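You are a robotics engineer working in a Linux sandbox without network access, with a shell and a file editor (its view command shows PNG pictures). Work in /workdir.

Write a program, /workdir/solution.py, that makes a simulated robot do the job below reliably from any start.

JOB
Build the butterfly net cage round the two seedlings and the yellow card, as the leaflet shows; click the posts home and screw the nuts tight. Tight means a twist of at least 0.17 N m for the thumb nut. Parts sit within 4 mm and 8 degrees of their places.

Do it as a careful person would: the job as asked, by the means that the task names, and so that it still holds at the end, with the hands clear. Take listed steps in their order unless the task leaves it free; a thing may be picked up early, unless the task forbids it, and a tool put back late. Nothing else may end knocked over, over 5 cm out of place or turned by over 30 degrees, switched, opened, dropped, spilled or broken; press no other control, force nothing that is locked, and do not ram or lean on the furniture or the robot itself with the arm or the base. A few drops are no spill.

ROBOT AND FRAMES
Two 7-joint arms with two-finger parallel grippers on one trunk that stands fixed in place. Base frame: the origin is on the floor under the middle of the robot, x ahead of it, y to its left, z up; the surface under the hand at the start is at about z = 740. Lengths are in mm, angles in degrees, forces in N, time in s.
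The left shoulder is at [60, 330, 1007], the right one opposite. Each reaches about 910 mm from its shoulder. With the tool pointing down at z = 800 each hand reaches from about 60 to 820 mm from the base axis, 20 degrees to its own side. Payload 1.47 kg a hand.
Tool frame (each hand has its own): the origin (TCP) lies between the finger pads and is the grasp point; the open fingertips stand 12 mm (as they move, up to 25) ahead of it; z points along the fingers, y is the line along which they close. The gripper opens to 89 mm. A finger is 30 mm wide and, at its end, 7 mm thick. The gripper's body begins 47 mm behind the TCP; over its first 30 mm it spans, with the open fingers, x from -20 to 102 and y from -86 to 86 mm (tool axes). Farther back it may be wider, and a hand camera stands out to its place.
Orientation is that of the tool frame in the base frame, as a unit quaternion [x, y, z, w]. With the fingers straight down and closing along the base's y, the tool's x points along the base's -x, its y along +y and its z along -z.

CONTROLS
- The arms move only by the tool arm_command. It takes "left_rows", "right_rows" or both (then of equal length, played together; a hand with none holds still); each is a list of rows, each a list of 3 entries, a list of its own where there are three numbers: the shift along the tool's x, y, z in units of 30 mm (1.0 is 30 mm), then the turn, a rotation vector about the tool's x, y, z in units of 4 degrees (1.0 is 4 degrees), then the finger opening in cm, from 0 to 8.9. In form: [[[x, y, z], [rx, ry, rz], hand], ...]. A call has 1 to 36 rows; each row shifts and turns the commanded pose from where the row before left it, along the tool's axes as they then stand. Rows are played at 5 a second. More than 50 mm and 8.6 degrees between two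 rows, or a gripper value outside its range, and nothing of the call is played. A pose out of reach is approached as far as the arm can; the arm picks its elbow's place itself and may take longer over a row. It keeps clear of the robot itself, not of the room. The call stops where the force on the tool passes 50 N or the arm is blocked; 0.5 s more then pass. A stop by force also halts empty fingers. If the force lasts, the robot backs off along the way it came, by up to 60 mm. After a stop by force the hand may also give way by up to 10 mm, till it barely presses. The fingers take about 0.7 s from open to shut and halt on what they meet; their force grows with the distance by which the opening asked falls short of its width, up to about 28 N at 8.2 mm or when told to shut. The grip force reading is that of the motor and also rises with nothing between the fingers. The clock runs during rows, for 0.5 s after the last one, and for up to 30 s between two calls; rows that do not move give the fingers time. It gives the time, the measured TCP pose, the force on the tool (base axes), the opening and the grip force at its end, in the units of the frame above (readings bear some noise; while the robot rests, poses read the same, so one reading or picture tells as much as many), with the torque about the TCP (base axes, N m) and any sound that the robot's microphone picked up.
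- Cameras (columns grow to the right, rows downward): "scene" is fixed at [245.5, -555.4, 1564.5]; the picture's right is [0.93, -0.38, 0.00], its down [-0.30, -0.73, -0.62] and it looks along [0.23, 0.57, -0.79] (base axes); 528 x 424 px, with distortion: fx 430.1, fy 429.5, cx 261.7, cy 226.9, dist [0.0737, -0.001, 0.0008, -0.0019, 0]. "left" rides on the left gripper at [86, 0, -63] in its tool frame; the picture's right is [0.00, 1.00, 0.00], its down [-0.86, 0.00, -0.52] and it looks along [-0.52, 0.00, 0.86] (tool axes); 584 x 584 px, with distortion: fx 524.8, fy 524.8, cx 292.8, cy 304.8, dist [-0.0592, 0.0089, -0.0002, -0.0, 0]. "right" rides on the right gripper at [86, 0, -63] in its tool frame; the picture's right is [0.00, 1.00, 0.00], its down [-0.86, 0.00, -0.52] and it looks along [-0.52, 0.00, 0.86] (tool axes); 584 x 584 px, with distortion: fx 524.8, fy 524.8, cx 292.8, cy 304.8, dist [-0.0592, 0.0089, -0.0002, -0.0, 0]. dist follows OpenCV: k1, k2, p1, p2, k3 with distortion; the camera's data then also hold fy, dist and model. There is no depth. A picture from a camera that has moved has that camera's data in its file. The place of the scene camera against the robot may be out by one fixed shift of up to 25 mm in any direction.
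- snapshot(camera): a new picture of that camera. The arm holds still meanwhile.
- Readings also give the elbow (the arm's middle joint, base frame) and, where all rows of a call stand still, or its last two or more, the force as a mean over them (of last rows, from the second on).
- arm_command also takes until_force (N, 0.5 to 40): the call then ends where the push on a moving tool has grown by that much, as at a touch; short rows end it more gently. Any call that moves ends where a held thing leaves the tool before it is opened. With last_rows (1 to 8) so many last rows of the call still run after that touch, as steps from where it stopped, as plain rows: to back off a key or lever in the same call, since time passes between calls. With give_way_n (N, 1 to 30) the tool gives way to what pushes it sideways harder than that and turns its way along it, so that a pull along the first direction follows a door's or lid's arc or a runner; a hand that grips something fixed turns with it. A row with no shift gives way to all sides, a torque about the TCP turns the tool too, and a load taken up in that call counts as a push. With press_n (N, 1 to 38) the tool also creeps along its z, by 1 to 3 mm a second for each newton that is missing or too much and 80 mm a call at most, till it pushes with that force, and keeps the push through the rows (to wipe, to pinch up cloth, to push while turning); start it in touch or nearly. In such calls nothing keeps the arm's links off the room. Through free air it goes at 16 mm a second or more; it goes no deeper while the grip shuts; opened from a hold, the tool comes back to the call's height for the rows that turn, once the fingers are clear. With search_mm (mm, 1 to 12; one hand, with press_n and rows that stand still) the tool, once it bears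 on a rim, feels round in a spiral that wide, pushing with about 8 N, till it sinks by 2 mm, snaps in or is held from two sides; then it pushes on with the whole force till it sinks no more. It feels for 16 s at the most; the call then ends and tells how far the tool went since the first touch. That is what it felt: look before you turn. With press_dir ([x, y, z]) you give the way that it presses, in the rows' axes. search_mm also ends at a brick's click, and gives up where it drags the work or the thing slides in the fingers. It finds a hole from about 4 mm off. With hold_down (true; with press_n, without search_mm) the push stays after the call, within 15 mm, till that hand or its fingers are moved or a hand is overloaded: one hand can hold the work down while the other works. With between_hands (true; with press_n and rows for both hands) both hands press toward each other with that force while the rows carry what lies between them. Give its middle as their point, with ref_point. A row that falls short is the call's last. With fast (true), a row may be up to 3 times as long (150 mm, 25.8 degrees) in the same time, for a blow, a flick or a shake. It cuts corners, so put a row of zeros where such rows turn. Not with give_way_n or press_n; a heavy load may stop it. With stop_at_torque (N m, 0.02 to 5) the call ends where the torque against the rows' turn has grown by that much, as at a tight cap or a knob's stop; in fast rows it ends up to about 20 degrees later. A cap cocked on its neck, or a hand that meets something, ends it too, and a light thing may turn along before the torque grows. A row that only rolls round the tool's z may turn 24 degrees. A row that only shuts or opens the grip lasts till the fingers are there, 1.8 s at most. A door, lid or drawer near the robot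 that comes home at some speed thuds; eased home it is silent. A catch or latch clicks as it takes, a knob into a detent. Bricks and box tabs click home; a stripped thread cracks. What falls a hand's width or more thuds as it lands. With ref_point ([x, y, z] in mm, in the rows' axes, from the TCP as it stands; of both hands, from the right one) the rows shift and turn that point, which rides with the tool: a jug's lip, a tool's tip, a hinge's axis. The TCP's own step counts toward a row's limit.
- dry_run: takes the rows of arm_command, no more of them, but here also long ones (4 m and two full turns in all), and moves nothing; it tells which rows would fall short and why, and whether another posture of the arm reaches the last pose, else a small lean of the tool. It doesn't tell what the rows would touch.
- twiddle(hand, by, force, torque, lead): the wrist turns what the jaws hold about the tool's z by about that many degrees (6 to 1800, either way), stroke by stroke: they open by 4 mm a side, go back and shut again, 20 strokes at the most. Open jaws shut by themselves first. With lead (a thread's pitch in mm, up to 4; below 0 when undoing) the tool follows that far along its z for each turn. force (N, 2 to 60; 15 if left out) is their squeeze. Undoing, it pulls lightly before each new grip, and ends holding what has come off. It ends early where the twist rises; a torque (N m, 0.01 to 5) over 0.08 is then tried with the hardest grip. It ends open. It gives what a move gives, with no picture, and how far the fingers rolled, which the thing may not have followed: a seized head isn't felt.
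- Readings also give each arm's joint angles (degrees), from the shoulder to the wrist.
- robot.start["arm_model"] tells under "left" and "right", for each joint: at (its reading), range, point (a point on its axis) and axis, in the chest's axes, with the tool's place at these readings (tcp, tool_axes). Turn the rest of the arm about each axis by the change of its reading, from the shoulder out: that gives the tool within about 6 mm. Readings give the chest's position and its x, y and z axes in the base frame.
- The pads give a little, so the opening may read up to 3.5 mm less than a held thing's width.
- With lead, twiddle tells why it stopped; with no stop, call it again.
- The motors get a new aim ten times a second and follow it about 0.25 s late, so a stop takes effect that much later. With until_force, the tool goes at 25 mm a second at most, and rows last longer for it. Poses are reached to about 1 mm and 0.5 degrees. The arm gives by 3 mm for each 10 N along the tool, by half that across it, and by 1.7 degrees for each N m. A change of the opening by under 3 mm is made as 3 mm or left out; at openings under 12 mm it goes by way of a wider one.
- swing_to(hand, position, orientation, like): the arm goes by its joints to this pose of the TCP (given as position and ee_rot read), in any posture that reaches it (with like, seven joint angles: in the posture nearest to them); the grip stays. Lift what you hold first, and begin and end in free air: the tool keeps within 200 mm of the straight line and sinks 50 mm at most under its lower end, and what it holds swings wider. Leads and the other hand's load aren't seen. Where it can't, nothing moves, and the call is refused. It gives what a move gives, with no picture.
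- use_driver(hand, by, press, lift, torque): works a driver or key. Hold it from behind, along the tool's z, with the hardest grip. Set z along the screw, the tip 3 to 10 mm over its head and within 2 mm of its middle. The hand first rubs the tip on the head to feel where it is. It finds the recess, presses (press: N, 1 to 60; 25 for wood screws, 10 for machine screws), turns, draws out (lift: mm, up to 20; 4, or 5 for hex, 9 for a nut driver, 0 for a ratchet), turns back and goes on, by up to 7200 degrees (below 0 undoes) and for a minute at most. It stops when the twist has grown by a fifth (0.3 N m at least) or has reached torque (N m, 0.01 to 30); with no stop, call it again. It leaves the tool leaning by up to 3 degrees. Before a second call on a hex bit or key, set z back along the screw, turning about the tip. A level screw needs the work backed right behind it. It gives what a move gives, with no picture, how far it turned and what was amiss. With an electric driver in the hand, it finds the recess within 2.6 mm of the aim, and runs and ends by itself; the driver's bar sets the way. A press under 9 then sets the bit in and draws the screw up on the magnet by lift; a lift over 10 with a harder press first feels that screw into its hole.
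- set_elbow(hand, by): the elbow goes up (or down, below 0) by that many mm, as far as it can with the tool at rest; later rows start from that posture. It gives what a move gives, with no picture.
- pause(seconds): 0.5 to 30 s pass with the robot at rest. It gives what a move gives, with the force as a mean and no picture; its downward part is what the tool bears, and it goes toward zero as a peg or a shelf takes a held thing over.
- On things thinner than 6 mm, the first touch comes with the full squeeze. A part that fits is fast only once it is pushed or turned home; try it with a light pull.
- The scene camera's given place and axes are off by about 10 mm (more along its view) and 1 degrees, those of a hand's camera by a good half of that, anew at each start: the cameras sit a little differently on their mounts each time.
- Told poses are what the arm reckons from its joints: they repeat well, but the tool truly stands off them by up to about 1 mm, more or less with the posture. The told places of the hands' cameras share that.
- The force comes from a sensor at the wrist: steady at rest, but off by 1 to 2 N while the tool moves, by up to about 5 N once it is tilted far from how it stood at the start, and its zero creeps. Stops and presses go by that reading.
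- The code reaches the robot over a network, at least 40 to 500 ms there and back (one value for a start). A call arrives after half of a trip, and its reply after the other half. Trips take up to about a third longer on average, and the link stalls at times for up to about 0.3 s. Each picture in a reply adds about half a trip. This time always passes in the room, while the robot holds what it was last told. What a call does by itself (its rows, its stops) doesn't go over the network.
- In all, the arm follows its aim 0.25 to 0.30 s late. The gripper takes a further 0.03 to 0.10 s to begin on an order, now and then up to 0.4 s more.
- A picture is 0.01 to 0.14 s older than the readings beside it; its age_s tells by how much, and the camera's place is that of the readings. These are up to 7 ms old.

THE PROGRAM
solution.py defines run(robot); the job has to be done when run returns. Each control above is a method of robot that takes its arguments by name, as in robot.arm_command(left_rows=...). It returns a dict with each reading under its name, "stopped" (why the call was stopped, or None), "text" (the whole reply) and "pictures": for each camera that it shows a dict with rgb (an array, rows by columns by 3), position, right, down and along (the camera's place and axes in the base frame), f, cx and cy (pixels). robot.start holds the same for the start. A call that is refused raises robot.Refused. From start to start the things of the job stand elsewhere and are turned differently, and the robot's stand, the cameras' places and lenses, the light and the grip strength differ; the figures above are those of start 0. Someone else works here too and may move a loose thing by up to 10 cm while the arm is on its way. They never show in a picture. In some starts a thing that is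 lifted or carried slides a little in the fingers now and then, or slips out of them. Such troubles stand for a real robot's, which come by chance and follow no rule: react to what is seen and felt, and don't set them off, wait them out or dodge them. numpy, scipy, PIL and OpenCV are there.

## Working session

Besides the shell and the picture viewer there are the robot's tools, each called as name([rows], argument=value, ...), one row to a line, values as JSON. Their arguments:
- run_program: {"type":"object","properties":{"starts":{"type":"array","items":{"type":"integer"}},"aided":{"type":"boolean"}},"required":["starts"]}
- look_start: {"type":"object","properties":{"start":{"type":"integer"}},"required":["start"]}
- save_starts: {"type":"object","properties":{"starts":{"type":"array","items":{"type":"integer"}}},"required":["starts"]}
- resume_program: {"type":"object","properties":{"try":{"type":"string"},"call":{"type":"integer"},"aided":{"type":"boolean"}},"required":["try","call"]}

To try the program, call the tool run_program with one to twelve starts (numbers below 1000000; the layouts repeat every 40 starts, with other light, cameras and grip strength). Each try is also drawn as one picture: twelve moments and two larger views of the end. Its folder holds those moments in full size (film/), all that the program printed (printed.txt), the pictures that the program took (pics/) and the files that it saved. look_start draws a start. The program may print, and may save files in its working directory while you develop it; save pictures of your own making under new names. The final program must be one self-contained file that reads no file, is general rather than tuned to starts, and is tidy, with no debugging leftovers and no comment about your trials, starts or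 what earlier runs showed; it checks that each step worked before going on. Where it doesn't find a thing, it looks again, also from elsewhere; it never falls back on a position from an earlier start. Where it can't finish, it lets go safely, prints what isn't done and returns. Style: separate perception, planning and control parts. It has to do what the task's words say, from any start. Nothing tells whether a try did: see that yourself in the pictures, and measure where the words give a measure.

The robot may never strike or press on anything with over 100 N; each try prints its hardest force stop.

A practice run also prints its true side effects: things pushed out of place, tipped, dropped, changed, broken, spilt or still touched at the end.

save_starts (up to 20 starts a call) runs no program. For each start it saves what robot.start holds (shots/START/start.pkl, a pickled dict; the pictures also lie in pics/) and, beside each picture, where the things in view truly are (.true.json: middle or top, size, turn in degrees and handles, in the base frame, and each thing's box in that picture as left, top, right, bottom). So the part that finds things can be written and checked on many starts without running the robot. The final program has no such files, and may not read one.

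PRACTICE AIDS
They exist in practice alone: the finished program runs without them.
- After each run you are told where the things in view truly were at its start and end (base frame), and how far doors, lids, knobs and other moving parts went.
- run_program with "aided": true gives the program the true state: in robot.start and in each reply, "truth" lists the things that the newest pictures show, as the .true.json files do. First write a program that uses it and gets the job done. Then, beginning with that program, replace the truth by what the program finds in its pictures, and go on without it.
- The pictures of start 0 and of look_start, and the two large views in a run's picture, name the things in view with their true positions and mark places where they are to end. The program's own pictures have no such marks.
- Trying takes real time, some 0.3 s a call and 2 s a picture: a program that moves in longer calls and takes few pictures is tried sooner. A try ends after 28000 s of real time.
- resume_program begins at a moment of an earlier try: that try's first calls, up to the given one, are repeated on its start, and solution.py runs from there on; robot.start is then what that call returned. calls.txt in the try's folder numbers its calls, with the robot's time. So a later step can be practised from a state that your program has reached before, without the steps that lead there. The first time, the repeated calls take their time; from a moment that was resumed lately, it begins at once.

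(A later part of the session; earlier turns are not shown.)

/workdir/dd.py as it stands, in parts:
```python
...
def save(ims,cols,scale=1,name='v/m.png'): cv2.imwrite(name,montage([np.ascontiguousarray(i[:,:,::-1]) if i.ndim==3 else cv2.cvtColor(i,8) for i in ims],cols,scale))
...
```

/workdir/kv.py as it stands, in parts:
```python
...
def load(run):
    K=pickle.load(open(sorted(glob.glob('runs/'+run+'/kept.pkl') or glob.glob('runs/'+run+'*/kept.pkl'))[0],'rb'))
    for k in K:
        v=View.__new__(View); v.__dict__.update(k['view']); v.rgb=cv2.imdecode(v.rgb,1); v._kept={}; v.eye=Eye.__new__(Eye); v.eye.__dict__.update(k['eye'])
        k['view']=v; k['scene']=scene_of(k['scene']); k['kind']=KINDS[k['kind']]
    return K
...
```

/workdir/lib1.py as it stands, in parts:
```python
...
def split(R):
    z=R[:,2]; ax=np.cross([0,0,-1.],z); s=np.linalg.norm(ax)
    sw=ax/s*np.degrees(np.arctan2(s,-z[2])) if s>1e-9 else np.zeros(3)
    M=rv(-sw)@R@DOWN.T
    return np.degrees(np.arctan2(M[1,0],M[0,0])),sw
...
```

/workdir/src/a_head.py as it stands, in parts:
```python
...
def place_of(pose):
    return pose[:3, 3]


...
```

```bash
cd /workdir; sed -n 1,270p src/g_job.py
```

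```text
# ======================================================================================
# The job
# ======================================================================================

TABLE_HEIGHT = 740.0
RESTS = {"left": shift(330, 480, 1150) @ attitude(200), "right": shift(330, -430, 1150) @ attitude(160)}
SWEEP = [(540, 30), (540, 250), (540, -200), (400, 30), (680, 30)]        # where to look for the base
SURVEY = {"right": [(-45, -150), (40, -330), (-120, -330)],               # where to look round it
          "left": [(-45, 130), (40, 330), (-100, 250), (-100, 450)]}
FINDING_ORDER = (ROOF, LONG_PANEL, SHORT_PANEL, CARD, POST, SEEDLING, NUT)
NEEDED = {kind: len(seats) for kind, seats in LEAFLET}
ATTEMPTS = 6
ATTEMPTS = 4  # dev


class Moved(Mishap):
    """A part is not where the plan took it to be."""


class Bench:
    """Both arms and the scene: getting about and looking."""

    def __init__(self, robot):
        self.link = Link(robot)
        self.arms = {side: Arm(self.link, side) for side in ("right", "left")}
        self.scene = None

    def heights(self):
        if self.scene is None or self.scene.board is None:
            return Heights(blank_map(TABLE_HEIGHT + 60))
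        return Heights.of(self.scene)

    def way_over(self, arm, goal, heights):
        outline = np.vstack([hand_shape(round(arm.opening)).skin, arm.load])
        return route(arm.side, arm.pose, goal, outline, heights)

    def rest(self, arm):
        if distance(arm.pose, RESTS[arm.side]) > 20:
            way = self.way_over(arm, RESTS[arm.side], self.heights())
            arm.follow(way[:1])
            arm.follow(way[1:])
        if arm.is_wound_up() and not len(arm.load):
            arm.swing_to(RESTS[arm.side])
            note("swung", arm.side, arm.reading("joint angles"))  # dev

    def make_room(self, arm):
        for other in self.arms.values():
            if other is not arm:
                self.rest(other)

    def go_over(self, arm, goal):
        """Take a hand to above a pose, clear of everything, with the other hand out of the way."""
        self.make_room(arm)
        way = self.way_over(arm, goal, self.heights())
        if distance(arm.pose, way[0]) > 1:
            arm.follow(way[:1], rest=0)
        arm.follow(way[1:], rest=0)

    def go_to(self, arm, goal):
        self.go_over(arm, goal)
        arm.follow([goal])

    def look_at(self, arm, target, away, like=None):
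        """A view of a point, or None if that hand cannot get one."""
        heights = self.heights()
        for tool in itertools.islice(viewpoints(arm.side, arm.eye, target, away, heights, like), 6):
            self.make_room(arm)
            if arm.reaches(self.way_over(arm, tool, heights) + [tool]):
                self.go_to(arm, tool)
                return arm.look()
        return None

    def nearest_arms(self, point):
        return sorted(self.arms.values(), key=lambda arm: np.linalg.norm(point - SHOULDERS[arm.side]))

    def any_look_at(self, target, away, first=None, like=None):
        for arm in [first] * bool(first) + self.nearest_arms(target):
            view = self.look_at(arm, target, away, like)
            if view:
                return view
        raise Mishap("no hand can look there")

    def learn_eye(self, arm):
        """Find the base with a hand's camera, and by it the camera's true place; returns the views."""
        inward = 1 if arm.side == "right" else -1
        targets = [np.array([x, y - 100 * inward, TABLE_HEIGHT]) for x, y in SWEEP]
        for target in ([place_of(self.scene.base)] if self.scene else []) + targets:
            overview = self.look_at(arm, target, 540)
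            base = overview and find_base(overview, TABLE_HEIGHT)
            if base is None:
                continue
            middle, views = place_of(base), []
            for away, by, lean, opening in ((430, 0, -31, OPEN), (280, 0, -31, 45), (280, 35 * inward, -15, 0)):
                arm.set_fingers(opening)
                views.append(self.look_at(arm, middle, away, attitude(easy_yaw(arm.side, middle) + by, lean)))
            arm.set_fingers(OPEN)
            if all(views):
                mount, base, share = calibrate(views, base)
                note("calibrated", arm.side, share, place_of(base), place_of(inverse(arm.eye.told_mount) @ mount))  # dev
                if share > 0.5:
                    arm.eye.mount, self.scene = mount, Scene(base)
                    return [overview, *views]
        raise Mishap(f"the {arm.side} camera does not find the base")

    def survey(self):
        """Find the base, the board and the parts."""
        for arm in self.arms.values():
            arm.swing_to(RESTS[arm.side])
            note("swung", arm.reading("joint angles"))  # dev
        views = []
        for arm in self.arms.values():
            views += self.learn_eye(arm)
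            for x, y in SURVEY[arm.side]:
                views.append(self.look_at(arm, place_of(self.scene.base) + [x, y, -BASE_HEIGHT], 480))
        views = [view for view in views if view]
        self.scene.board = find_board(views, self.scene.base)
        self.add_parts(views)

    def missing(self, kind):
        return (NEEDED[kind] - sum(part.kind is kind for part in self.scene.loose)
                - sum(entry[0] is kind for entry in self.scene.built))

    def add_parts(self, views):
        for kind in FINDING_ORDER:
            for part in find_parts(kind, views, self.scene, self.missing(kind)) if self.missing(kind) else []:
                self.add_part(part)

    def add_part(self, part):
        note("found", part.kind.name, part.middle, round(tilt_of(part.pose)))  # dev
        holder = part.kind.holder
        self.scene.loose.append(part)
        if holder and sum(shape is holder for shape, _ in self.scene.holders) < NEEDED[part.kind]:
            self.scene.holders.append((holder, part.pose))

    def search(self, kind, near, count=None, within=1000):
        """Look for missing parts on and round the board, beginning near a point; returns those found."""
        count, board, found, looked_at = count or self.missing(kind), self.scene.board, [], []
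        low, high = board.min(0), board.max(0)
        targets = [np.array([x, y, low[2]]) for x in (low[0] + 20, high[0] - 90)
                   for y in np.linspace(low[1] - 40, high[1] + 40, 6)]
        targets.sort(key=lambda target: np.linalg.norm(target - near))
        for target in [np.array([*near[:2], self.scene.ground(near)])] + targets:
            if (len(found) < count and np.linalg.norm((target - near)[:2]) < within
                    and all(np.linalg.norm(target - other) > 100 for other in looked_at)):
                looked_at.append(target)
                target, arm = np.array([*target[:2], self.scene.ground(target)]), self.nearest_arms(target)[0]
                views = [self.look_at(arm, target, 400, attitude(easy_yaw(arm.side, target) + by, -15))
                         for by in (-50, 50)]
                for part in find_parts(kind, [view for view in views if view], self.scene, count - len(found), True):
                    self.add_part(part)
                    found.append(part)
        return found

    def examine(self, part, arm, like):
        """Look at a part from close by and correct its pose."""
        away = 260 if part.kind in (SHORT_PANEL, LONG_PANEL, ROOF) else 180
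        top = apply(part.pose, [0, 0, HANDLING[part.kind].height])
        if tilt_of(part.pose) < 1:
            view = self.any_look_at(top, away, arm, like)
            pose, fit = best_pose(part, [view], self.scene, [part.pose], 4)
            note("examined", part.kind.name, fit, place_of(pose) - place_of(part.pose), turn_of(pose @ inverse(part.pose)))  # dev
            if fit.share > 0.7:
                part.pose = pose
                return
        views = [self.any_look_at(part.middle, away + 30, arm, attitude(easy_yaw(arm.side, top) + by, -5))
                 for by in (-55, 55)]
        spot = shift(*part.middle[:2], self.scene.ground(part.middle)) @ turn(z=heading(part.pose[:3, 0]))
        others = [spot @ turn(z=by) @ pose for look in part.kind.looks for pose in look.poses
                  for by in (range(-12, 13, 3) if look.period else [0])]
        pose, fit = best_pose(part, views, self.scene, [part.pose, *others])
        note("examined twice", part.kind.name, fit, place_of(pose) - place_of(part.pose), tilt_of(pose))  # dev
        if fit.share < 0.6:
            self.scene.loose.remove(part)
            self.search(part.kind, part.middle)
            raise Moved(f"a {part.kind.name} is not where it was")
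        part.pose = pose

    def locate_cage(self, view, others=()):
        """Correct the cage's pose from a view; returns whether the view showed it well enough."""
        results = [fit_cage(view, self.scene, self.scene.base, others)]
        if results[0][1].share < 0.75 or results[0][1].weakest < 0.5:
            results.append(search_cage(view, self.scene, 12, others))
        base, fit = max(results, key=lambda result: result[1].score)
        note("cage", fit, place_of(base) - place_of(self.scene.base), turn_of(base @ inverse(self.scene.base))[2])  # dev
        least = 0.58 if distance(base, self.scene.base) < 4 else 0.72
        if fit.share < least or fit.weakest < least - 0.25 or fit.matched < 25:
            return False
        self.scene.base = base
        return True

    def find_cage(self, arm):
        """Look at the cage from high up, where it shows even if it was moved."""
        view = self.any_look_at(self.scene.cage_top().mean(0) + 30 * UP, 400, arm)
        if not self.locate_cage(view):
            base, fit = search_cage(view, self.scene, 110)
            note("cage far", fit, place_of(base) - place_of(self.scene.base))  # dev
            if fit.share > 0.5:
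                self.scene.base = base

    def look_at_cage(self, arm, seat, away=260, like=None):
        """A view of a seat, with the cage's pose corrected by it."""
        for _ in range(2):
            view = self.any_look_at(place_of(self.scene.base @ seat), away, arm, like)
            if self.locate_cage(view):
                return view
            self.find_cage(arm)
            away, like = away + 80, None
        raise Mishap("the cage is not to be seen")


class Builder:
    """Taking parts to their seats."""

    def __init__(self, bench):
        self.bench, self.scene = bench, bench.scene
        self.move = self.held = None        # the move under way, and its part's pose in the tool's frame
        self.failed = []

    @property
    def arm(self):
        return self.bench.arms[self.move.side]

    def choose(self, found):
        """The first of some moves that differs from those that failed, and that the arm can do."""
        def is_like(move, other):
            return (move.side == other.side and move.part is other.part
                    and np.linalg.norm(turn_of(inverse(move.grasp) @ other.grasp)) < 10)

        heights, turned_down = self.bench.heights(), []
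        for move in found:
            if len(turned_down) < 25 and not any(is_like(move, other) for other in self.failed + turned_down):
                arm, goal = self.bench.arms[move.side], self.scene.base @ move.target @ move.grasp
                load = apply(inverse(move.grasp), move.part.kind.shape.skin)
                self.bench.make_room(arm)
                if arm.is_wound_up():
                    self.bench.rest(arm)
                there = self.bench.way_over(arm, move.pick, heights)
                onward = route(move.side, move.pick, goal, np.vstack([hand_shape(30).skin, load]), heights)
                if arm.reaches([*there, move.pick], [*onward, shift(z=move.drop) @ goal]):
                    return move
                turned_down.append(move)
        return None

    def holds(self):
        how = HANDLING[self.move.part.kind]
        return max(0.4 * how.width, how.width - 6, how.squeeze + 1) < self.arm.opening < how.width + 4

    def check_hold(self):
        if not self.holds():
            raise Mishap(f"the {self.move.part.kind.name} is not in the fingers")

    def hold(self, held):
        """Note the held part's pose in the tool's frame, or None for an empty hand."""
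        self.held = held
        self.arm.load = np.zeros((0, 3)) if held is None else apply(held, self.move.part.kind.shape.skin)

    def reach_down(self, arm, goal, careful):
        """Take open fingers to a pose from above, the last mm of the way by feel."""
        self.bench.go_over(arm, goal)
        above = shift(z=min(arm.pose[2, 3] - goal[2, 3], careful)) @ goal
        arm.follow([above])
        arm.settle(above, 0.8)
        if arm.feel_to(goal, 5, 5.0) and distance(arm.pose, goal) > 2:
            raise Mishap("the hand met something on its way to a part")

    def take(self, move):
        self.move = move
        arm, part, how, planned = self.arm, move.part, HANDLING[move.part.kind], move.pick
```

```bash
cd /workdir; sed -n 271,530p src/g_job.py
```

```text
        note("take", part.kind.name, move.side, round(move.cost, 1), place_of(planned), yaw_and_swing(planned))  # dev
        self.bench.examine(part, arm, planned)
        if distance(planned, move.pick) > 4 or np.linalg.norm(turn_of(inverse(planned) @ move.pick)) > 6:
            raise Moved(f"a {part.kind.name} is a little off")
        arm.set_fingers(how.wide)
        self.reach_down(arm, move.pick, how.pads[0][1] + 25)
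        arm.settle(move.pick, 0.6)
        arm.set_fingers(how.squeeze)
        note("gripped", arm.opening, arm.reading("force"), place_of(arm.pose) - place_of(move.pick), arm.reading("joint angles").round())  # dev
        self.check_hold()
        self.hold(inverse(move.grasp))
        self.scene.loose.remove(part)

    def goal(self):
        """The tool's pose at which the held part is at its target."""
        return self.scene.base @ self.move.target @ inverse(self.held)

    def height_left(self):
        return self.arm.pose[2, 3] - self.goal()[2, 3]

    def hover(self, entry):
        """Bring the held part over its target and see how it sits in the fingers; returns the view."""
        arm, kind = self.arm, self.move.part.kind
        aside = -unit(self.goal()[:2, 0]) * HANDLING[kind].aside
        self.bench.go_over(arm, shift(*aside, entry + 15) @ self.goal())
        arm.play([], rest=2)
        self.check_hold()
        view = arm.look()
        held, fit = fit_held(kind, view, self.held)
        note("held", fit, place_of(self.move.grasp @ held), turn_of(self.move.grasp @ held), arm.opening)  # dev
        keep(view, "hover", self.scene, kind, self.held, self.move.target)  # dev
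        if fit.share > 0.5:
            self.hold(held)
        return view

    def aim(self, entry):
        """Hover over a seat, and make sure of where the cage stands."""
        kind, view = self.move.part.kind, self.hover(entry)
        if kind is not ROOF and not self.bench.locate_cage(view, [(kind.shape, view.tool @ self.held)]):
            self.bench.find_cage(self.arm)
            view = self.hover(entry)
            self.bench.locate_cage(view, [(kind.shape, view.tool @ self.held)])

    def lower(self, entry, force):
        """Bring the held part down from just over its entry, until it bears."""
        arm, start = self.arm, shift(z=entry + 3) @ self.goal()
        arm.follow([shift(z=max(self.height_left(), entry + 3)) @ self.goal(), start])
        arm.settle(start)
        arm.feel_to(shift(z=self.move.drop or -3) @ self.goal(), force, 2.0 if entry < 20 else 4.0)
        note("lowered", self.height_left(), arm.reading("force"), place_of(arm.pose) - place_of(self.goal()))  # dev

    def insert(self, entry, approach):
        """Set the held part into its target, feeling for the way in if it lands on a rim."""
        arm, kind, drop = self.arm, self.move.part.kind, self.move.drop
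        how = HANDLING[kind]
        for _ in range(3):
            approach(entry)
            self.lower(entry, how.push)
            if self.height_left() > drop + how.inside:
                arm.press(8, rows=2, search_mm=4)
                note("searched", self.height_left(), place_of(arm.pose) - place_of(self.goal()))  # dev
                if self.height_left() > drop + how.inside / 2 and kind is not NUT:
                    arm.feel_to(shift(z=(drop or -3) - self.height_left()) @ arm.pose, how.push, 3.0)
                    note("lowered", self.height_left())  # dev
            if 3 < self.height_left() < how.inside and not drop:
                arm.press(6, give_way_n=1.5)
                note("pressed", self.height_left(), arm.reading("force"))  # dev
            self.check_hold()
            if self.height_left() < drop + how.inside:
                return
            arm.rise(entry + 10 - self.height_left())
        raise Mishap(f"the {kind.name} does not go in")

    def let_go(self):
        self.arm.set_fingers(HANDLING[self.move.part.kind].wide)
        self.hold(None)

    def click_home(self, snaps):
        """Push a post that is held in its socket until it clicks. Its stud bears on the palm."""
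        arm, link = self.arm, self.bench.link
        if link.snaps == snaps:
            arm.feel_to(shift(z=-36) @ arm.pose, 34 - max(arm.reading("force")[2], 0), 1.5)
            note("pushed", self.height_left(), arm.reading("force"), link.snaps - snaps)  # dev
        if link.snaps == snaps:
            arm.press(38, 15, give_way_n=1.5)
            note("pressed", self.height_left(), arm.reading("force"), link.snaps - snaps)  # dev
        if link.snaps == snaps:
            arm.feel_to(shift(z=-4) @ arm.pose, 8, 0.5)
            note("pushed", self.height_left(), arm.reading("force"), link.snaps - snaps)  # dev
        if abs(arm.reading("force")[2]) > 8:
            arm.unload()
        if link.snaps == snaps and not arm.is_anchored():
            raise Mishap("a post does not click home")

    def set_down(self):
        """Stand the held part on the board, or in its holder."""
        kind = self.move.part.kind
        self.insert(kind.holder.box.top[0, 2] + 1 if kind.holder else 6, self.hover)
        self.let_go()
        self.scene.loose.append(Part(kind, self.scene.base @ self.move.target))

    def relocate(self, parts, is_good):
        """Stand one of some parts on a free spot."""
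        for part in parts:
            move = self.choose(interim_moves(self.scene, part, is_good))
            if move:
                self.take(move)
                self.set_down()
                return
        raise Mishap(f"no {parts[0].kind.name} can be got at")

    def recover(self):
        """After a mishap, put a held part back where it was, or look for one that fell."""
        if self.held is None:
            return
        part = self.move.part
        if self.holds():
            self.move = replace(self.move, target=inverse(self.scene.base) @ part.pose @ self.move.rock, drop=0.0)
            try:
                return self.set_down()
            except Mishap as mishap:
                print(f"Putting it back failed: {mishap}.")
        where = place_of(self.arm.pose @ self.held)
        self.let_go()
        self.bench.search(part.kind, where)

    def attempt(self, step, *arguments):
        """Try a step until it is done; it returns False when it only came nearer to that."""
        mishaps = 0
        while True:
            try:
                if step(*arguments):
                    self.failed = []
                    return
            except Mishap as mishap:
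                print(f"Trying again: {mishap}.")
                note("MISHAP", mishap)  # dev
                mishaps += 0.4 if isinstance(mishap, Moved) else 1
                if self.move and not isinstance(mishap, Moved):
                    self.failed.append(self.move)
                self.recover()
                if mishaps >= ATTEMPTS:
                    raise
            else:
                mishaps += 0.4
                if mishaps >= ATTEMPTS:
                    raise Mishap("the step gets no further")

    def loose(self, kind):
        if not any(part.kind is kind for part in self.scene.loose):
            self.bench.search(kind, place_of(self.scene.base))
        parts = [part for part in self.scene.loose if part.kind is kind]
        if not parts:
            raise Mishap(f"a {kind.name} is not to be found")
        return parts

    def fill_seat(self, kind, seat):
        """Put a part into a seat; returns False if one had to be stood elsewhere first."""
        def plan(parts):
            return moves(self.scene, parts, seat, HANDLING[kind].drop)

        parts = self.loose(kind)
        move = self.choose(plan([part for part in parts if is_upright(part)]))
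        if not move:
            if kind not in (SEEDLING, NUT):
                raise Mishap(f"no {kind.name} can be got at")
            self.relocate(parts, lambda part: plan([part]))
            return False
        if kind is ROOF:
            self.bench.look_at_cage(self.bench.arms[move.side], seat, 330, self.scene.base @ move.target @ move.grasp)
        self.take(move)
        snaps = self.bench.link.snaps
        self.insert(HANDLING[kind].entry, self.aim)
        if kind is POST:
            self.click_home(snaps)
        self.let_go()
        self.scene.built.append((kind, seat))
        return True

    def check_seat(self, kind, seat):
        """Look whether a part sits in its seat. If it is seen elsewhere, the seat counts as empty."""
        top = seat @ shift(z=HANDLING[kind].height)
        for like in (self.arm.pose @ turn(y=-15), None):
            view = self.bench.look_at_cage(self.arm, top, 330 if kind is ROOF else 240, like)
            off, fit = fit_seated(kind, seat, view, self.scene)
            note("seated", kind.name, fit, place_of(off), turn_of(off))  # dev
            keep(view, "seated", self.scene, kind, None, seat)  # dev
            if fit.share > (0.3 if kind is SEEDLING else 0.55) and np.linalg.norm(place_of(off)[:2]) < 3.5:
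                return
        if self.bench.search(kind, place_of(self.scene.base @ seat), 1, 330):
            self.vacate(seat)
            raise Mishap(f"the {kind.name} has not stayed in its seat")

    def vacate(self, seat):
        self.scene.built = [entry for entry in self.scene.built if entry[1] is not seat]

    def tighten(self, seat):
        """Screw a nut down until it is tight."""
        for side, grasp, angle in stroke_plans(self.scene, seat)[:300:10]:
            arm, start = self.bench.arms[side], self.scene.base @ seat @ grasp
            arc = [turned_about(place_of(self.scene.base @ seat), (0, 0, -by), start) for by in range(0, angle + 1, 18)]
            self.bench.make_room(arm)
            if arm.reaches(self.bench.way_over(arm, start, self.bench.heights()), arc):
                break
        else:
            raise Mishap("no hand can turn a nut")
        self.bench.look_at_cage(arm, seat @ shift(z=NUT_HEIGHT), 200, start)
        axis, start = place_of(self.scene.base @ seat), self.scene.base @ seat @ grasp
        note("tighten", side, angle, yaw_and_swing(start))  # dev
        arm.set_fingers(HANDLING[NUT].wide)
        self.reach_down(arm, start, 25)
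        screwing = Screwing(arm, axis, start, angle)
        tight = screwing.run()
        note("tight", tight, screwing.twist())  # dev
        self.bench.look_at_cage(arm, seat @ shift(z=NUT_HEIGHT), 240, arm.pose @ turn(y=-15))  # dev
        if not tight:
            raise Mishap("a nut does not get tight")

    def complete_seat(self, kind, seat):
        if not any(entry[1] is seat for entry in self.scene.built) and not self.fill_seat(kind, seat):
            return False
        self.check_seat(kind, seat)
        if kind is NUT:
            self.tighten(seat)
        return True

    def lay_out_nuts(self):
        """Stand a nut elsewhere if the finished cage would be in the way of taking it."""
        self.bench.search(NUT, place_of(self.scene.base))
        later = finished(self.scene)
        awkward = [part for part in later.loose if not is_upright(part) or not can_be_picked(later, part)]
        if awkward:
            self.relocate(awkward, lambda part: can_be_picked(later, part))
        return not awkward

    def build(self):
        for kind, seats in LEAFLET:
            if kind is POST:
                self.attempt(self.lay_out_nuts)
            for seat in sorted(seats, key=lambda seat: -(self.scene.base @ seat)[0, 3]):
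                self.attempt(self.complete_seat, kind, seat)


def run(robot):
    bench = Bench(robot)
    start_dev(bench)  # dev
    try:
        bench.survey()
        Builder(bench).build()
    except Mishap as mishap:
        print(f"Not done: {mishap}.")
    for arm in bench.arms.values():
        bench.rest(arm)
    end_dev(bench)  # dev
```

```bash
cd /workdir; ls runs | tail -15; for r in runs/024_*; do echo == $r; grep -n "calibrated" $r/log.txt; done; cat cal_all.py | head -60; cat t19.py | head -30; cat kv.py
```

```text
021_start14
021_start22
021_start29
021_start6
022_start1
023_start0
023_start1
023_start14
023_start29
024_start0
024_start41
024_start42
024_start51
024_start89
024_start90
== runs/024_start0
3:#22 t31 calibrated right 0.81 [513.8 -19.6 767.8] [0.3 5.9 6.8]
4:#56 t73 calibrated left 0.89 [514.  -19.6 767. ] [-0.1  4.6 -2.1]
== runs/024_start41
3:#22 t35 calibrated right 0.87 [663.9 130.2 767.2] [-0.6  3.4 -1.9]
4:#56 t80 calibrated left 0.57 [663.3 124.  784.1] [  7.3   7.2 -13. ]
== runs/024_start42
3:#22 t30 calibrated right 0.81 [564.2 -19.7 767.4] [-1.8 -0.8 -3.4]
4:#56 t67 calibrated left 0.88 [564.3 -19.4 767.4] [ 4.2  1.5 -1.4]
== runs/024_start51
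3:#22 t30 calibrated right 0.90 [663.4 -19.9 767.2] [ 3.7 -2.5 -3.5]
4:#56 t69 calibrated left 0.74 [664.3 -19.6 767.9] [4.1 2.  0.3]
== runs/024_start89
3:#22 t31 calibrated right 0.83 [563.8  29.9 767.8] [2.1 1.7 6.7]
4:#56 t71 calibrated left 0.83 [564.   30.1 767.6] [ 1.4  7.2 -5.4]
== runs/024_start90
3:#22 t32 calibrated right 0.57 [663.4  36.2 781.3] [  7.7  -3.1 -12. ]
4:#56 t75 calibrated left 0.85 [664.   30.6 767.1] [  2.5  -1.1 -10. ]
from t1 import *
out={}
for r in RUNS:
    d=data(r); W=views(d); B=shift(*d['base'])@turn(z=90)
    for h in ('left','right'):
        V=[v for v in W if v.hand==h and v.tag in('cal','xcal')]
        v=V[0]; px=v.project(apply(B,[[x,y,0] for x in range(-100,101,10) for y in (-40,-30,30,40)])); v.eye.white=np.median(sample(v.rgb,px),0)/BASE_COLOUR
        def at(x): return [inverse(v.tool@nudge(x[6+6*i:12+6*i])@v.eye.told_mount@nudge(x[:6]))@B for i,v in enumerate(V)]
        x,tr,m,at=cal(V,B); out[r,h]=(v.eye.told_mount@nudge(x[:6]),v.eye.white); print(r,h,x[:12],v.eye.white)
pickle.dump(out,open('cals.pkl','wb'))
from kv import *
import json
def pic_view(run,call,K):
    f=sorted(glob.glob('runs/%s/pics/*.png'%run))[call]; j=json.load(open(f[:-4]+'.json')); side=f[:-4].split('_')[-1]
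    j['rgb']=cv2.imread(f)[:,:,::-1].copy(); e=Eye.__new__(Eye); e.__dict__.update(K[-1]['eyes'][side])
    tool=told_camera(j)@inverse(e.told_mount); return View(j,e,place_of(tool),40)
if __name__=='__main__':
    K=load('023_start14'); S=K[-1]['scene']; ims=[]
    for v in (K[-1]['view'],pic_view('023_start14',-3,K)):
        b,f=fit_cage(v,S,S.base); print(f.share,place_of(b),place_of(S.base)); ims.append(shown(v))
        b=shift(518.5,84,768)@turn(z=heading(S.base[:3,0])); cage=replace(S,base=b).cage(); firm=[m for m in cage if m[0] in (ROOF.shape,)]
        f=fit_shapes(firm,[v],b@shift(z=100),[10,10,10,3,3,3],[m for m in cage if m[0] is not ROOF.shape],reaches=(20,12,8,5,3,2)); print(round(f.share,2),place_of(f.move@b@shift(z=100)),turn_of(f.move),yaw_and_swing(v.tool)); ims.append(shown(v))
    save(ims,2,.85)
from pl import *
import pl
KINDS={k.name:k for k in NEEDED}
def scene_of(s):
    return Scene(rigid(s['base']),s['board'],[(KINDS[n].holder,p) for n,p in s['holders']],[Part(KINDS[n],p) for n,p in s['loose']],[(KINDS[n],p) for n,p in s['built']])
def load(run):
    K=pickle.load(open(sorted(glob.glob('runs/'+run+'/kept.pkl') or glob.glob('runs/'+run+'*/kept.pkl'))[0],'rb'))
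    for k in K:
        v=View.__new__(View); v.__dict__.update(k['view']); v.rgb=cv2.imdecode(v.rgb,1); v._kept={}; v.eye=Eye.__new__(Eye); v.eye.__dict__.update(k['eye'])
        k['view']=v; k['scene']=scene_of(k['scene']); k['kind']=KINDS[k['kind']]
    return K
def shown(view,g=1.3,scale=1):
    im=cv2.resize(gam(view.rgb,g),None,fx=scale,fy=scale,interpolation=cv2.INTER_CUBIC); return mark(im,view,scale)
def mark(im,view,scale=1,good=(0,0,255)):
    k=0
    for T,seen in zip(LAST['traces'],LAST['seen']):
        m=LAST['misses'][k:k+len(T.points)]; k+=len(m)
        if T.view is view:
            for p,e in zip(T.project(seen),m): cv2.circle(im,tuple(np.int32(((p+.5)*scale-.5)*16)),24,good if abs(e)<1.2 else (255,0,255) if e<90 else (255,0,0),-1,cv2.LINE_AA,4)
    return im
```

```bash
cd /workdir; r=$(ls -d runs/024_*51*); ls $r $r/pics | head -80; cat $r/log.txt | cut -c1-220 | head -70
```

```text
runs/024_start51:
calls.txt
film
film.png
kept.pkl
log.txt
pics
printed.txt
solution.py

runs/024_start51/pics:
000_left.json
000_left.png
000_right.json
000_right.png
000_scene.json
000_scene.png
007_right.json
007_right.png
014_right.json
014_right.png
020_right.json
020_right.png
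026_right.json
026_right.png
032_right.json
032_right.png
036_right.json
036_right.png
041_right.json
041_right.png
048_left.json
048_left.png
054_left.json
054_left.png
060_left.json
060_left.png
066_left.json
066_left.png
072_left.json
072_left.png
076_left.json
076_left.png
081_left.json
081_left.png
085_left.json
085_left.png
094_right.json
094_right.png
107_right.json
107_right.png
111_right.json
111_right.png
115_right.json
115_right.png
125_right.json
125_right.png
130_right.json
130_right.png
135_right.json
135_right.png
139_right.json
139_right.png
147_left.json
147_left.png
151_left.json
151_left.png
159_right.json
159_right.png
163_right.json
163_right.png
170_left.json
170_left.png
175_left.json
175_left.png
181_right.json
181_right.png
186_right.json
186_right.png
193_left.json
#1 t4 swung [  4.9 -35.9 -15.5 117.   -9.   97.7  11.1]
#2 t8 swung [ -9.8 -31.1 -12.7 114.3  -6.5  96.   -1.2]
#22 t30 calibrated right 0.90 [663.4 -19.9 767.2] [ 3.7 -2.5 -3.5]
#56 t69 calibrated left 0.74 [664.3 -19.6 767.9] [4.1 2.  0.3]
#72 t85 found roof [728.6 255.6 759.9] 0
#72 t85 found long panel [ 723.3 -289.7  799.9] 0
#72 t85 found long panel [ 778.1 -289.7  799.9] 0
#72 t85 found short panel [ 613.6 -254.8  799.9] 0
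#72 t85 found short panel [ 668.7 -254.7  799.9] 0
#72 t85 found yellow card [ 638.6 -384.5  788.9] 0
#72 t85 found corner post [ 529.1 -384.6  812.9] 0
#72 t85 found corner post [ 529.2 -319.9  812.9] 0
#72 t85 found corner post [ 529.  -255.1  812.9] 0
#72 t85 found corner post [ 528.8 -189.9  812.9] 0
#72 t85 found seedling [588.7 170.4 775.9] 0
#72 t85 found seedling [588.8 356.7 775.9] 0
#72 t85 found thumb nut [471.1  28.3 758.9] 0
#72 t85 found thumb nut [484.9 132.2 758.9] 0
#72 t85 found thumb nut [457.1  87.9 750.8] 23
#72 t85 found thumb nut [523.9 407.7 758.9] 0
#75 t100 take yellow card right 0.40 [ 638.6 -384.5  810.7] 89.95 [ 0. -0.  0.]
#79 t107 examined yellow card [1.00 0.90/51] [-0. -0.  0.] [ 0.  0. -0.]
#86 t118 gripped 2.80 [ 0.3 -0.1  0.5] [ 0.2 -0.2 -0.2] [ -0.  32.  -6. 100.   4.  48.  82.]
#90 t125 held [0.16 0.15/3] [-0.1 -0.1 -2.1] [0.  0.2 0. ] 4.30
#90 t125 cage [0.33 0.16/54] [-3.3  9.4 -0.2] -3.37
#94 t130 cage [0.33 0.11/116] [-2.7  9.6 -0.4] -3.20
#94 t130 cage far [0.84 0.82/298] [  2.4 103.4  -0.8]
#97 t144 held [0.32 0.20/6] [ 0.1  0.1 -0.1] [-0.  -0.1 -0. ] 5.20
#97 t144 cage [0.84 0.80/149] [-0.2 -0.4  0.5] -0.14
#98 t145 short right [ 33.   73.4  10.9  21.1 -10.9  84.6  39. ] [ 302.1 -161.1 1041. ] [666.6  83.4 831.5] 20.40 t: 145.3 left_position: [329.4, 478.6, 1150.8] left_ee_rot: [0.984, 0.175, -0.002, -0.002] left_force: [0.
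#100 t147 raised [32.7 71.3 10.  25.  -9.9 82.7 39.1] [ 302.  -162.9 1052.1] 20.06
#100 t147 MISHAP the right arm did not get there: out of reach
#101 t150    reply arm_command None stopped in row 9 (right hand): the held thing left the tool; the commanded pose is now the measured one
#181 t306 swung right [  4.7 -35.7 -15.3 116.8  -9.   97.8  11.1]
#327 t573 MISHAP a yellow card is not to be found
#439 t786 MISHAP a yellow card is not to be found
#551 t1000 MISHAP a yellow card is not to be found
```

```bash
cd /workdir; sed -n 84,112p runs/024_start51/calls.txt | cut -c1-200; cat runs/024_start51/printed.txt; python3 - <<'E'
from kv import *
K=load('024_start51')
ims=[]
for k in K[:2]:
    v=k['view']; print(k['tag'], place_of(v.tool), v.opening)
    ims.append(gam(v.rgb,1.2))
    for t in k['truth']:
        if 'card' in t.get('name','') or 'base' in t.get('name','') or 'board' in t.get('name',''): print(t)
for f in ('107_right','111_right'):
    ims.append(gam(cv2.imread('runs/024_start51/pics/%s.png'%f)[:,:,::-1].copy(),1.2))
ims.append(gam(cv2.imread('runs/024_start51/pics/094_right.png')[:,:,::-1].copy(),1.2))
ims.append(gam(cv2.imread('runs/024_start51/pics/115_right.png')[:,:,::-1].copy(),1.2))
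save(ims,3,0.8,'v.png')
E
```

```text
84 115.8 s arm_command
85 116.8 s arm_command
86 118.2 s arm_command
87 119.1 s arm_command
88 123.9 s arm_command
89 124.9 s arm_command
90 124.9 s snapshot
91 125.3 s dry_run
92 129.2 s arm_command
93 130.2 s arm_command
94 130.2 s snapshot
95 143.3 s arm_command
96 144.3 s arm_command
97 144.3 s snapshot
98 145.3 s arm_command
99 146.5 s set_elbow
100 147.3 s arm_command
101 149.6 s arm_command
102 150.8 s arm_command
103 150.9 s dry_run
104 154.2 s arm_command
105 155.2 s arm_command
106 155.3 s snapshot
107 155.5 s dry_run
108 161.1 s arm_command
109 162.1 s arm_command
110 162.2 s snapshot
111 163.5 s dry_run
112 168.9 s arm_command
Trying again: the right arm did not get there: out of reach.
Putting it back failed: the right arm did not get there: stopped in row 9 (right hand): the held thing left the tool; the commanded pose is now the measured one.
Trying again: a yellow card is not to be found.
Trying again: a yellow card is not to be found.
Trying again: a yellow card is not to be found.
Not done: a yellow card is not to be found.
hover [650.5 -21.  845.3] 4.3
{'name': 'yellow pest card', 'centre': [653.0, -28.0, 792.0], 'size': [45.0, 3.0, 78.0], 'yaw': 0.0, 'tilt': 11, 'foot_top_z': [752.0, 831.0]}
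{'name': 'cage board', 'centre': [638.0, 1.0, 756.0], 'size': [860.0, 350.0, 32.0], 'yaw': -90.0, 'tilt': 0, 'foot_top_z': [740.0, 772.0]}
{'name': 'cage base', 'centre': [667.0, 84.0, 759.0], 'size': [230.0, 160.0, 18.0], 'yaw': -93.0, 'tilt': 0, 'foot_top_z': [750.0, 768.0]}
hover [654.8  83.1 848.5] 5.2
{'name': 'yellow pest card', 'centre': [662.0, 61.0, 797.0], 'size': [45.0, 3.0, 78.0], 'yaw': 1.0, 'tilt': 39, 'foot_top_z': [762.0, 831.0]}
{'name': 'cage base', 'centre': [667.0, 84.0, 759.0], 'size': [230.0, 160.0, 18.0], 'yaw': -93.0, 'tilt': 0, 'foot_top_z': [750.0, 768.0]}
{'name': 'cage board', 'centre': [639.0, 1.0, 756.0], 'size': [860.0, 350.0, 32.0], 'yaw': -90.0, 'tilt': 0, 'foot_top_z': [740.0, 772.0]}
```

View /workdir/v.png

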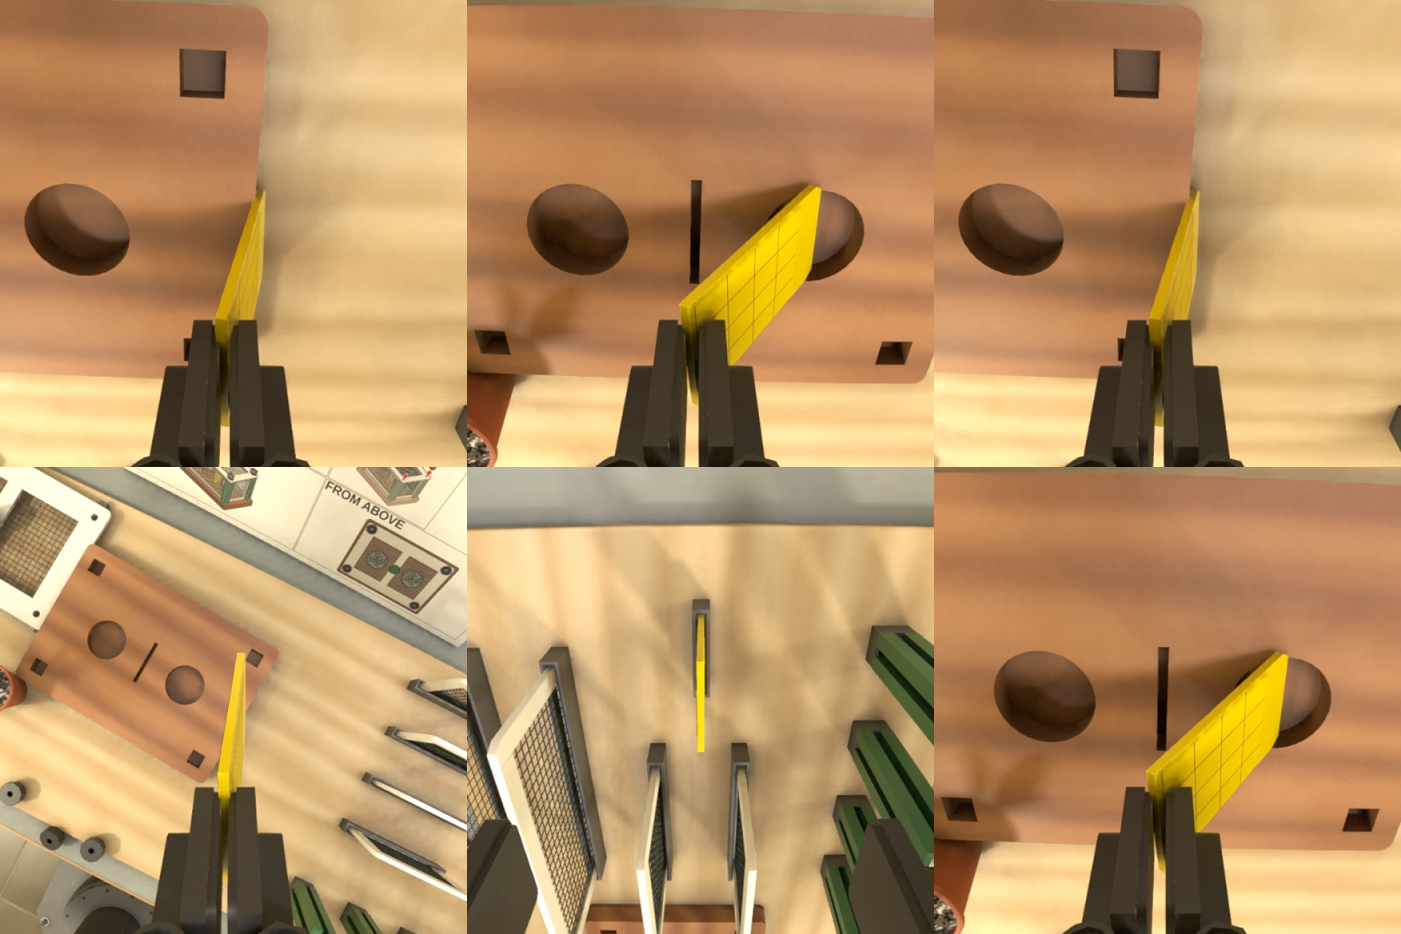

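View /workdir/runs/024_start51/film.png

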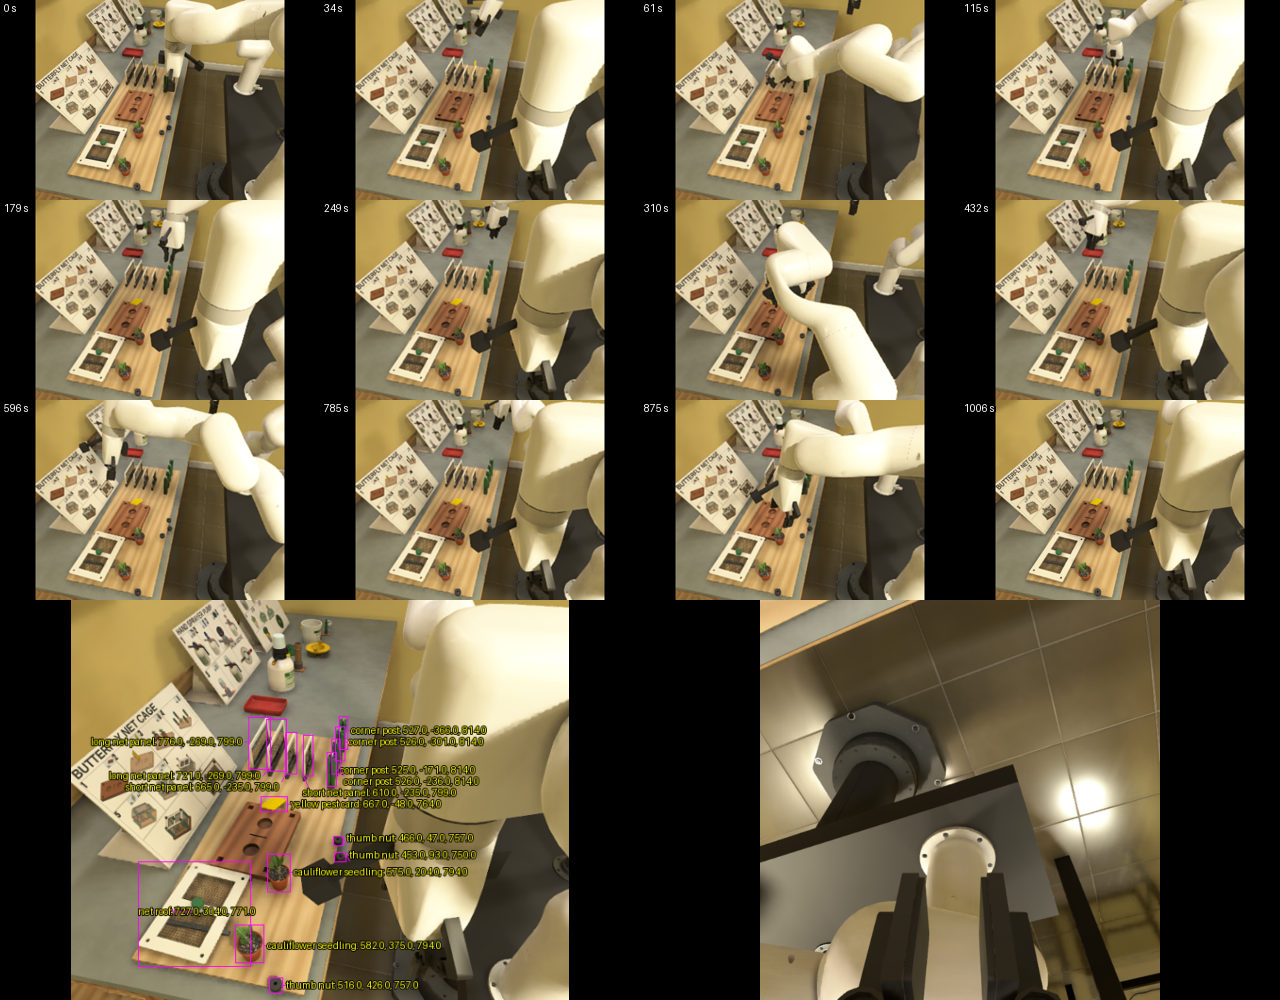

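```bash
cd /workdir; cat t13.py; ls -d runs/*/ | tr '\n' ' '; python3 - <<'E'
import glob,re
for f in sorted(glob.glob('/workdir/runs/*/log.txt')):
    L=open(f).read().splitlines()
    out=[];kind=None;t0=None;n=0
    for l in L:
        m=re.match(r'#\d+ t(\d+) take (\w+ ?\w*) (left|right)',l)
        if m: kind=m.group(2)
        if ' gripped ' in l: n+=1; t0=int(re.match(r'#\d+ t(\d+)',l).group(1))
        m=re.match(r'#\d+ t(\d+) held \[(\S+) (\S+)\] \[(.*?)\] \[(.*?)\] (\S+)',l)
        if m:
            p=[float(x) for x in m.group(4).split()]; r=[float(x) for x in m.group(5).split()]
            if abs(p[2])>2 or float(m.group(2))<0.5 or max(map(abs,r))>3: out.append('%d:%s z%.0f r%.0f s%s'%(n,kind,p[2],max(map(abs,r)),m.group(2)))
        if 'left the tool' in l or 'not in the fingers' in l: out.append('%d:%s OUT@%d'%(n,kind,int(re.match(r'#\d+ t(\d+)',l).group(1))-(t0 or 0)))
    print(f.split('/')[-2],n,'; '.join(out))
E
```

```text
from kv import *
st={}
for rr in [x for r in sys.argv[1:] for x in sorted(glob.glob('runs/'+r+'*'))]:
    for k in [k for k in load(rr[5:]) if k['tag']=='hover']:
        v=k['view']; kind=k['kind']; h,f=fit_held(kind,v,k['held']); d=apply(v.tool@h,[0,0,0])-apply(v.tool@k['held'],[0,0,0]); t=turn_of(h@inverse(k['held']))
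        st.setdefault(kind.name,[]).append([f.share,f.weakest,np.hypot(*d[:2]),d[2],np.linalg.norm(t)])
        if np.abs(d).max()>2.5 or np.abs(t).max()>2.5 or f.share<.55: print(rr[5:],k['call'],kind.name,'foot',d,'turn',t,round(f.share,2),round(f.weakest,2),round(f.matched),'lean',round(np.linalg.norm(yaw_and_swing(v.tool)[1])))
for n,a in st.items(): print(n,len(a),'median',np.median(a,0),'min',np.min(a,0)[:2])
runs/002_start1/ runs/004_start0/ runs/005_start0/ runs/006_start0/ runs/007_start0/ runs/008_start0/ runs/009_start0/ runs/010_start0/ runs/011_start0/ runs/012_start0/ runs/013_start0/ runs/014_start14/ runs/014_start16/ runs/014_start2/ runs/014_start21/ runs/014_start22/ runs/014_start24/ runs/014_start6/ runs/014_start7/ runs/015_start6/ runs/016_start14/ runs/016_start16/ runs/016_start2/ runs/016_start21/ runs/016_start22/ runs/016_start7/ runs/017_start69/ runs/018_start48/ runs/018_start49/ runs/018_start50/ runs/018_start52/ runs/018_start53/ runs/018_start66/ runs/018_start67/ runs/018_start70/ runs/018_start76/ runs/018_start78/ runs/019_start6/ runs/020_start6/ runs/021_start0/ runs/021_start1/ runs/021_start14/ runs/021_start22/ runs/021_start29/ runs/021_start6/ runs/022_start1/ runs/023_start0/ runs/023_start1/ runs/023_start14/ runs/023_start29/ runs/024_start0/ runs/024_start41/ runs/024_start42/ runs/024_start51/ runs/024_start89/ runs/024_start90/ 019_start6 1 
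020_start6 13 
021_start0 20 13:roof OUT@2; 18:thumb nut OUT@2; 19:thumb nut OUT@3
021_start1 2 
021_start14 12 
021_start22 7 
021_start29 10 10:short panel OUT@2
021_start6 12 
022_start1 0 
023_start0 15 4:thumb nut OUT@5; 4:thumb nut OUT@5
023_start1 16 16:thumb nut z3 r8 s0.73
023_start14 14 11:long panel z-2 r0 s0.83
023_start29 14 1:yellow card z-7 r8 s1.00; 14:thumb nut z0 r0 s0.48
024_start0 17 17:thumb nut z-0 r0 s0.49
024_start41 1 1:yellow card z-15 r2 s1.00; 1:yellow card z-15 r2 s0.88
024_start42 20 
024_start51 1 1:yellow card z-2 r0 s0.16; 1:yellow card z-0 r0 s0.32; 1:yellow card OUT@32
024_start89 18 3:seedling z-0 r1 s0.17; 14:roof z-0 r4 s0.77
024_start90 2 1:yellow card z0 r0 s0.03
```

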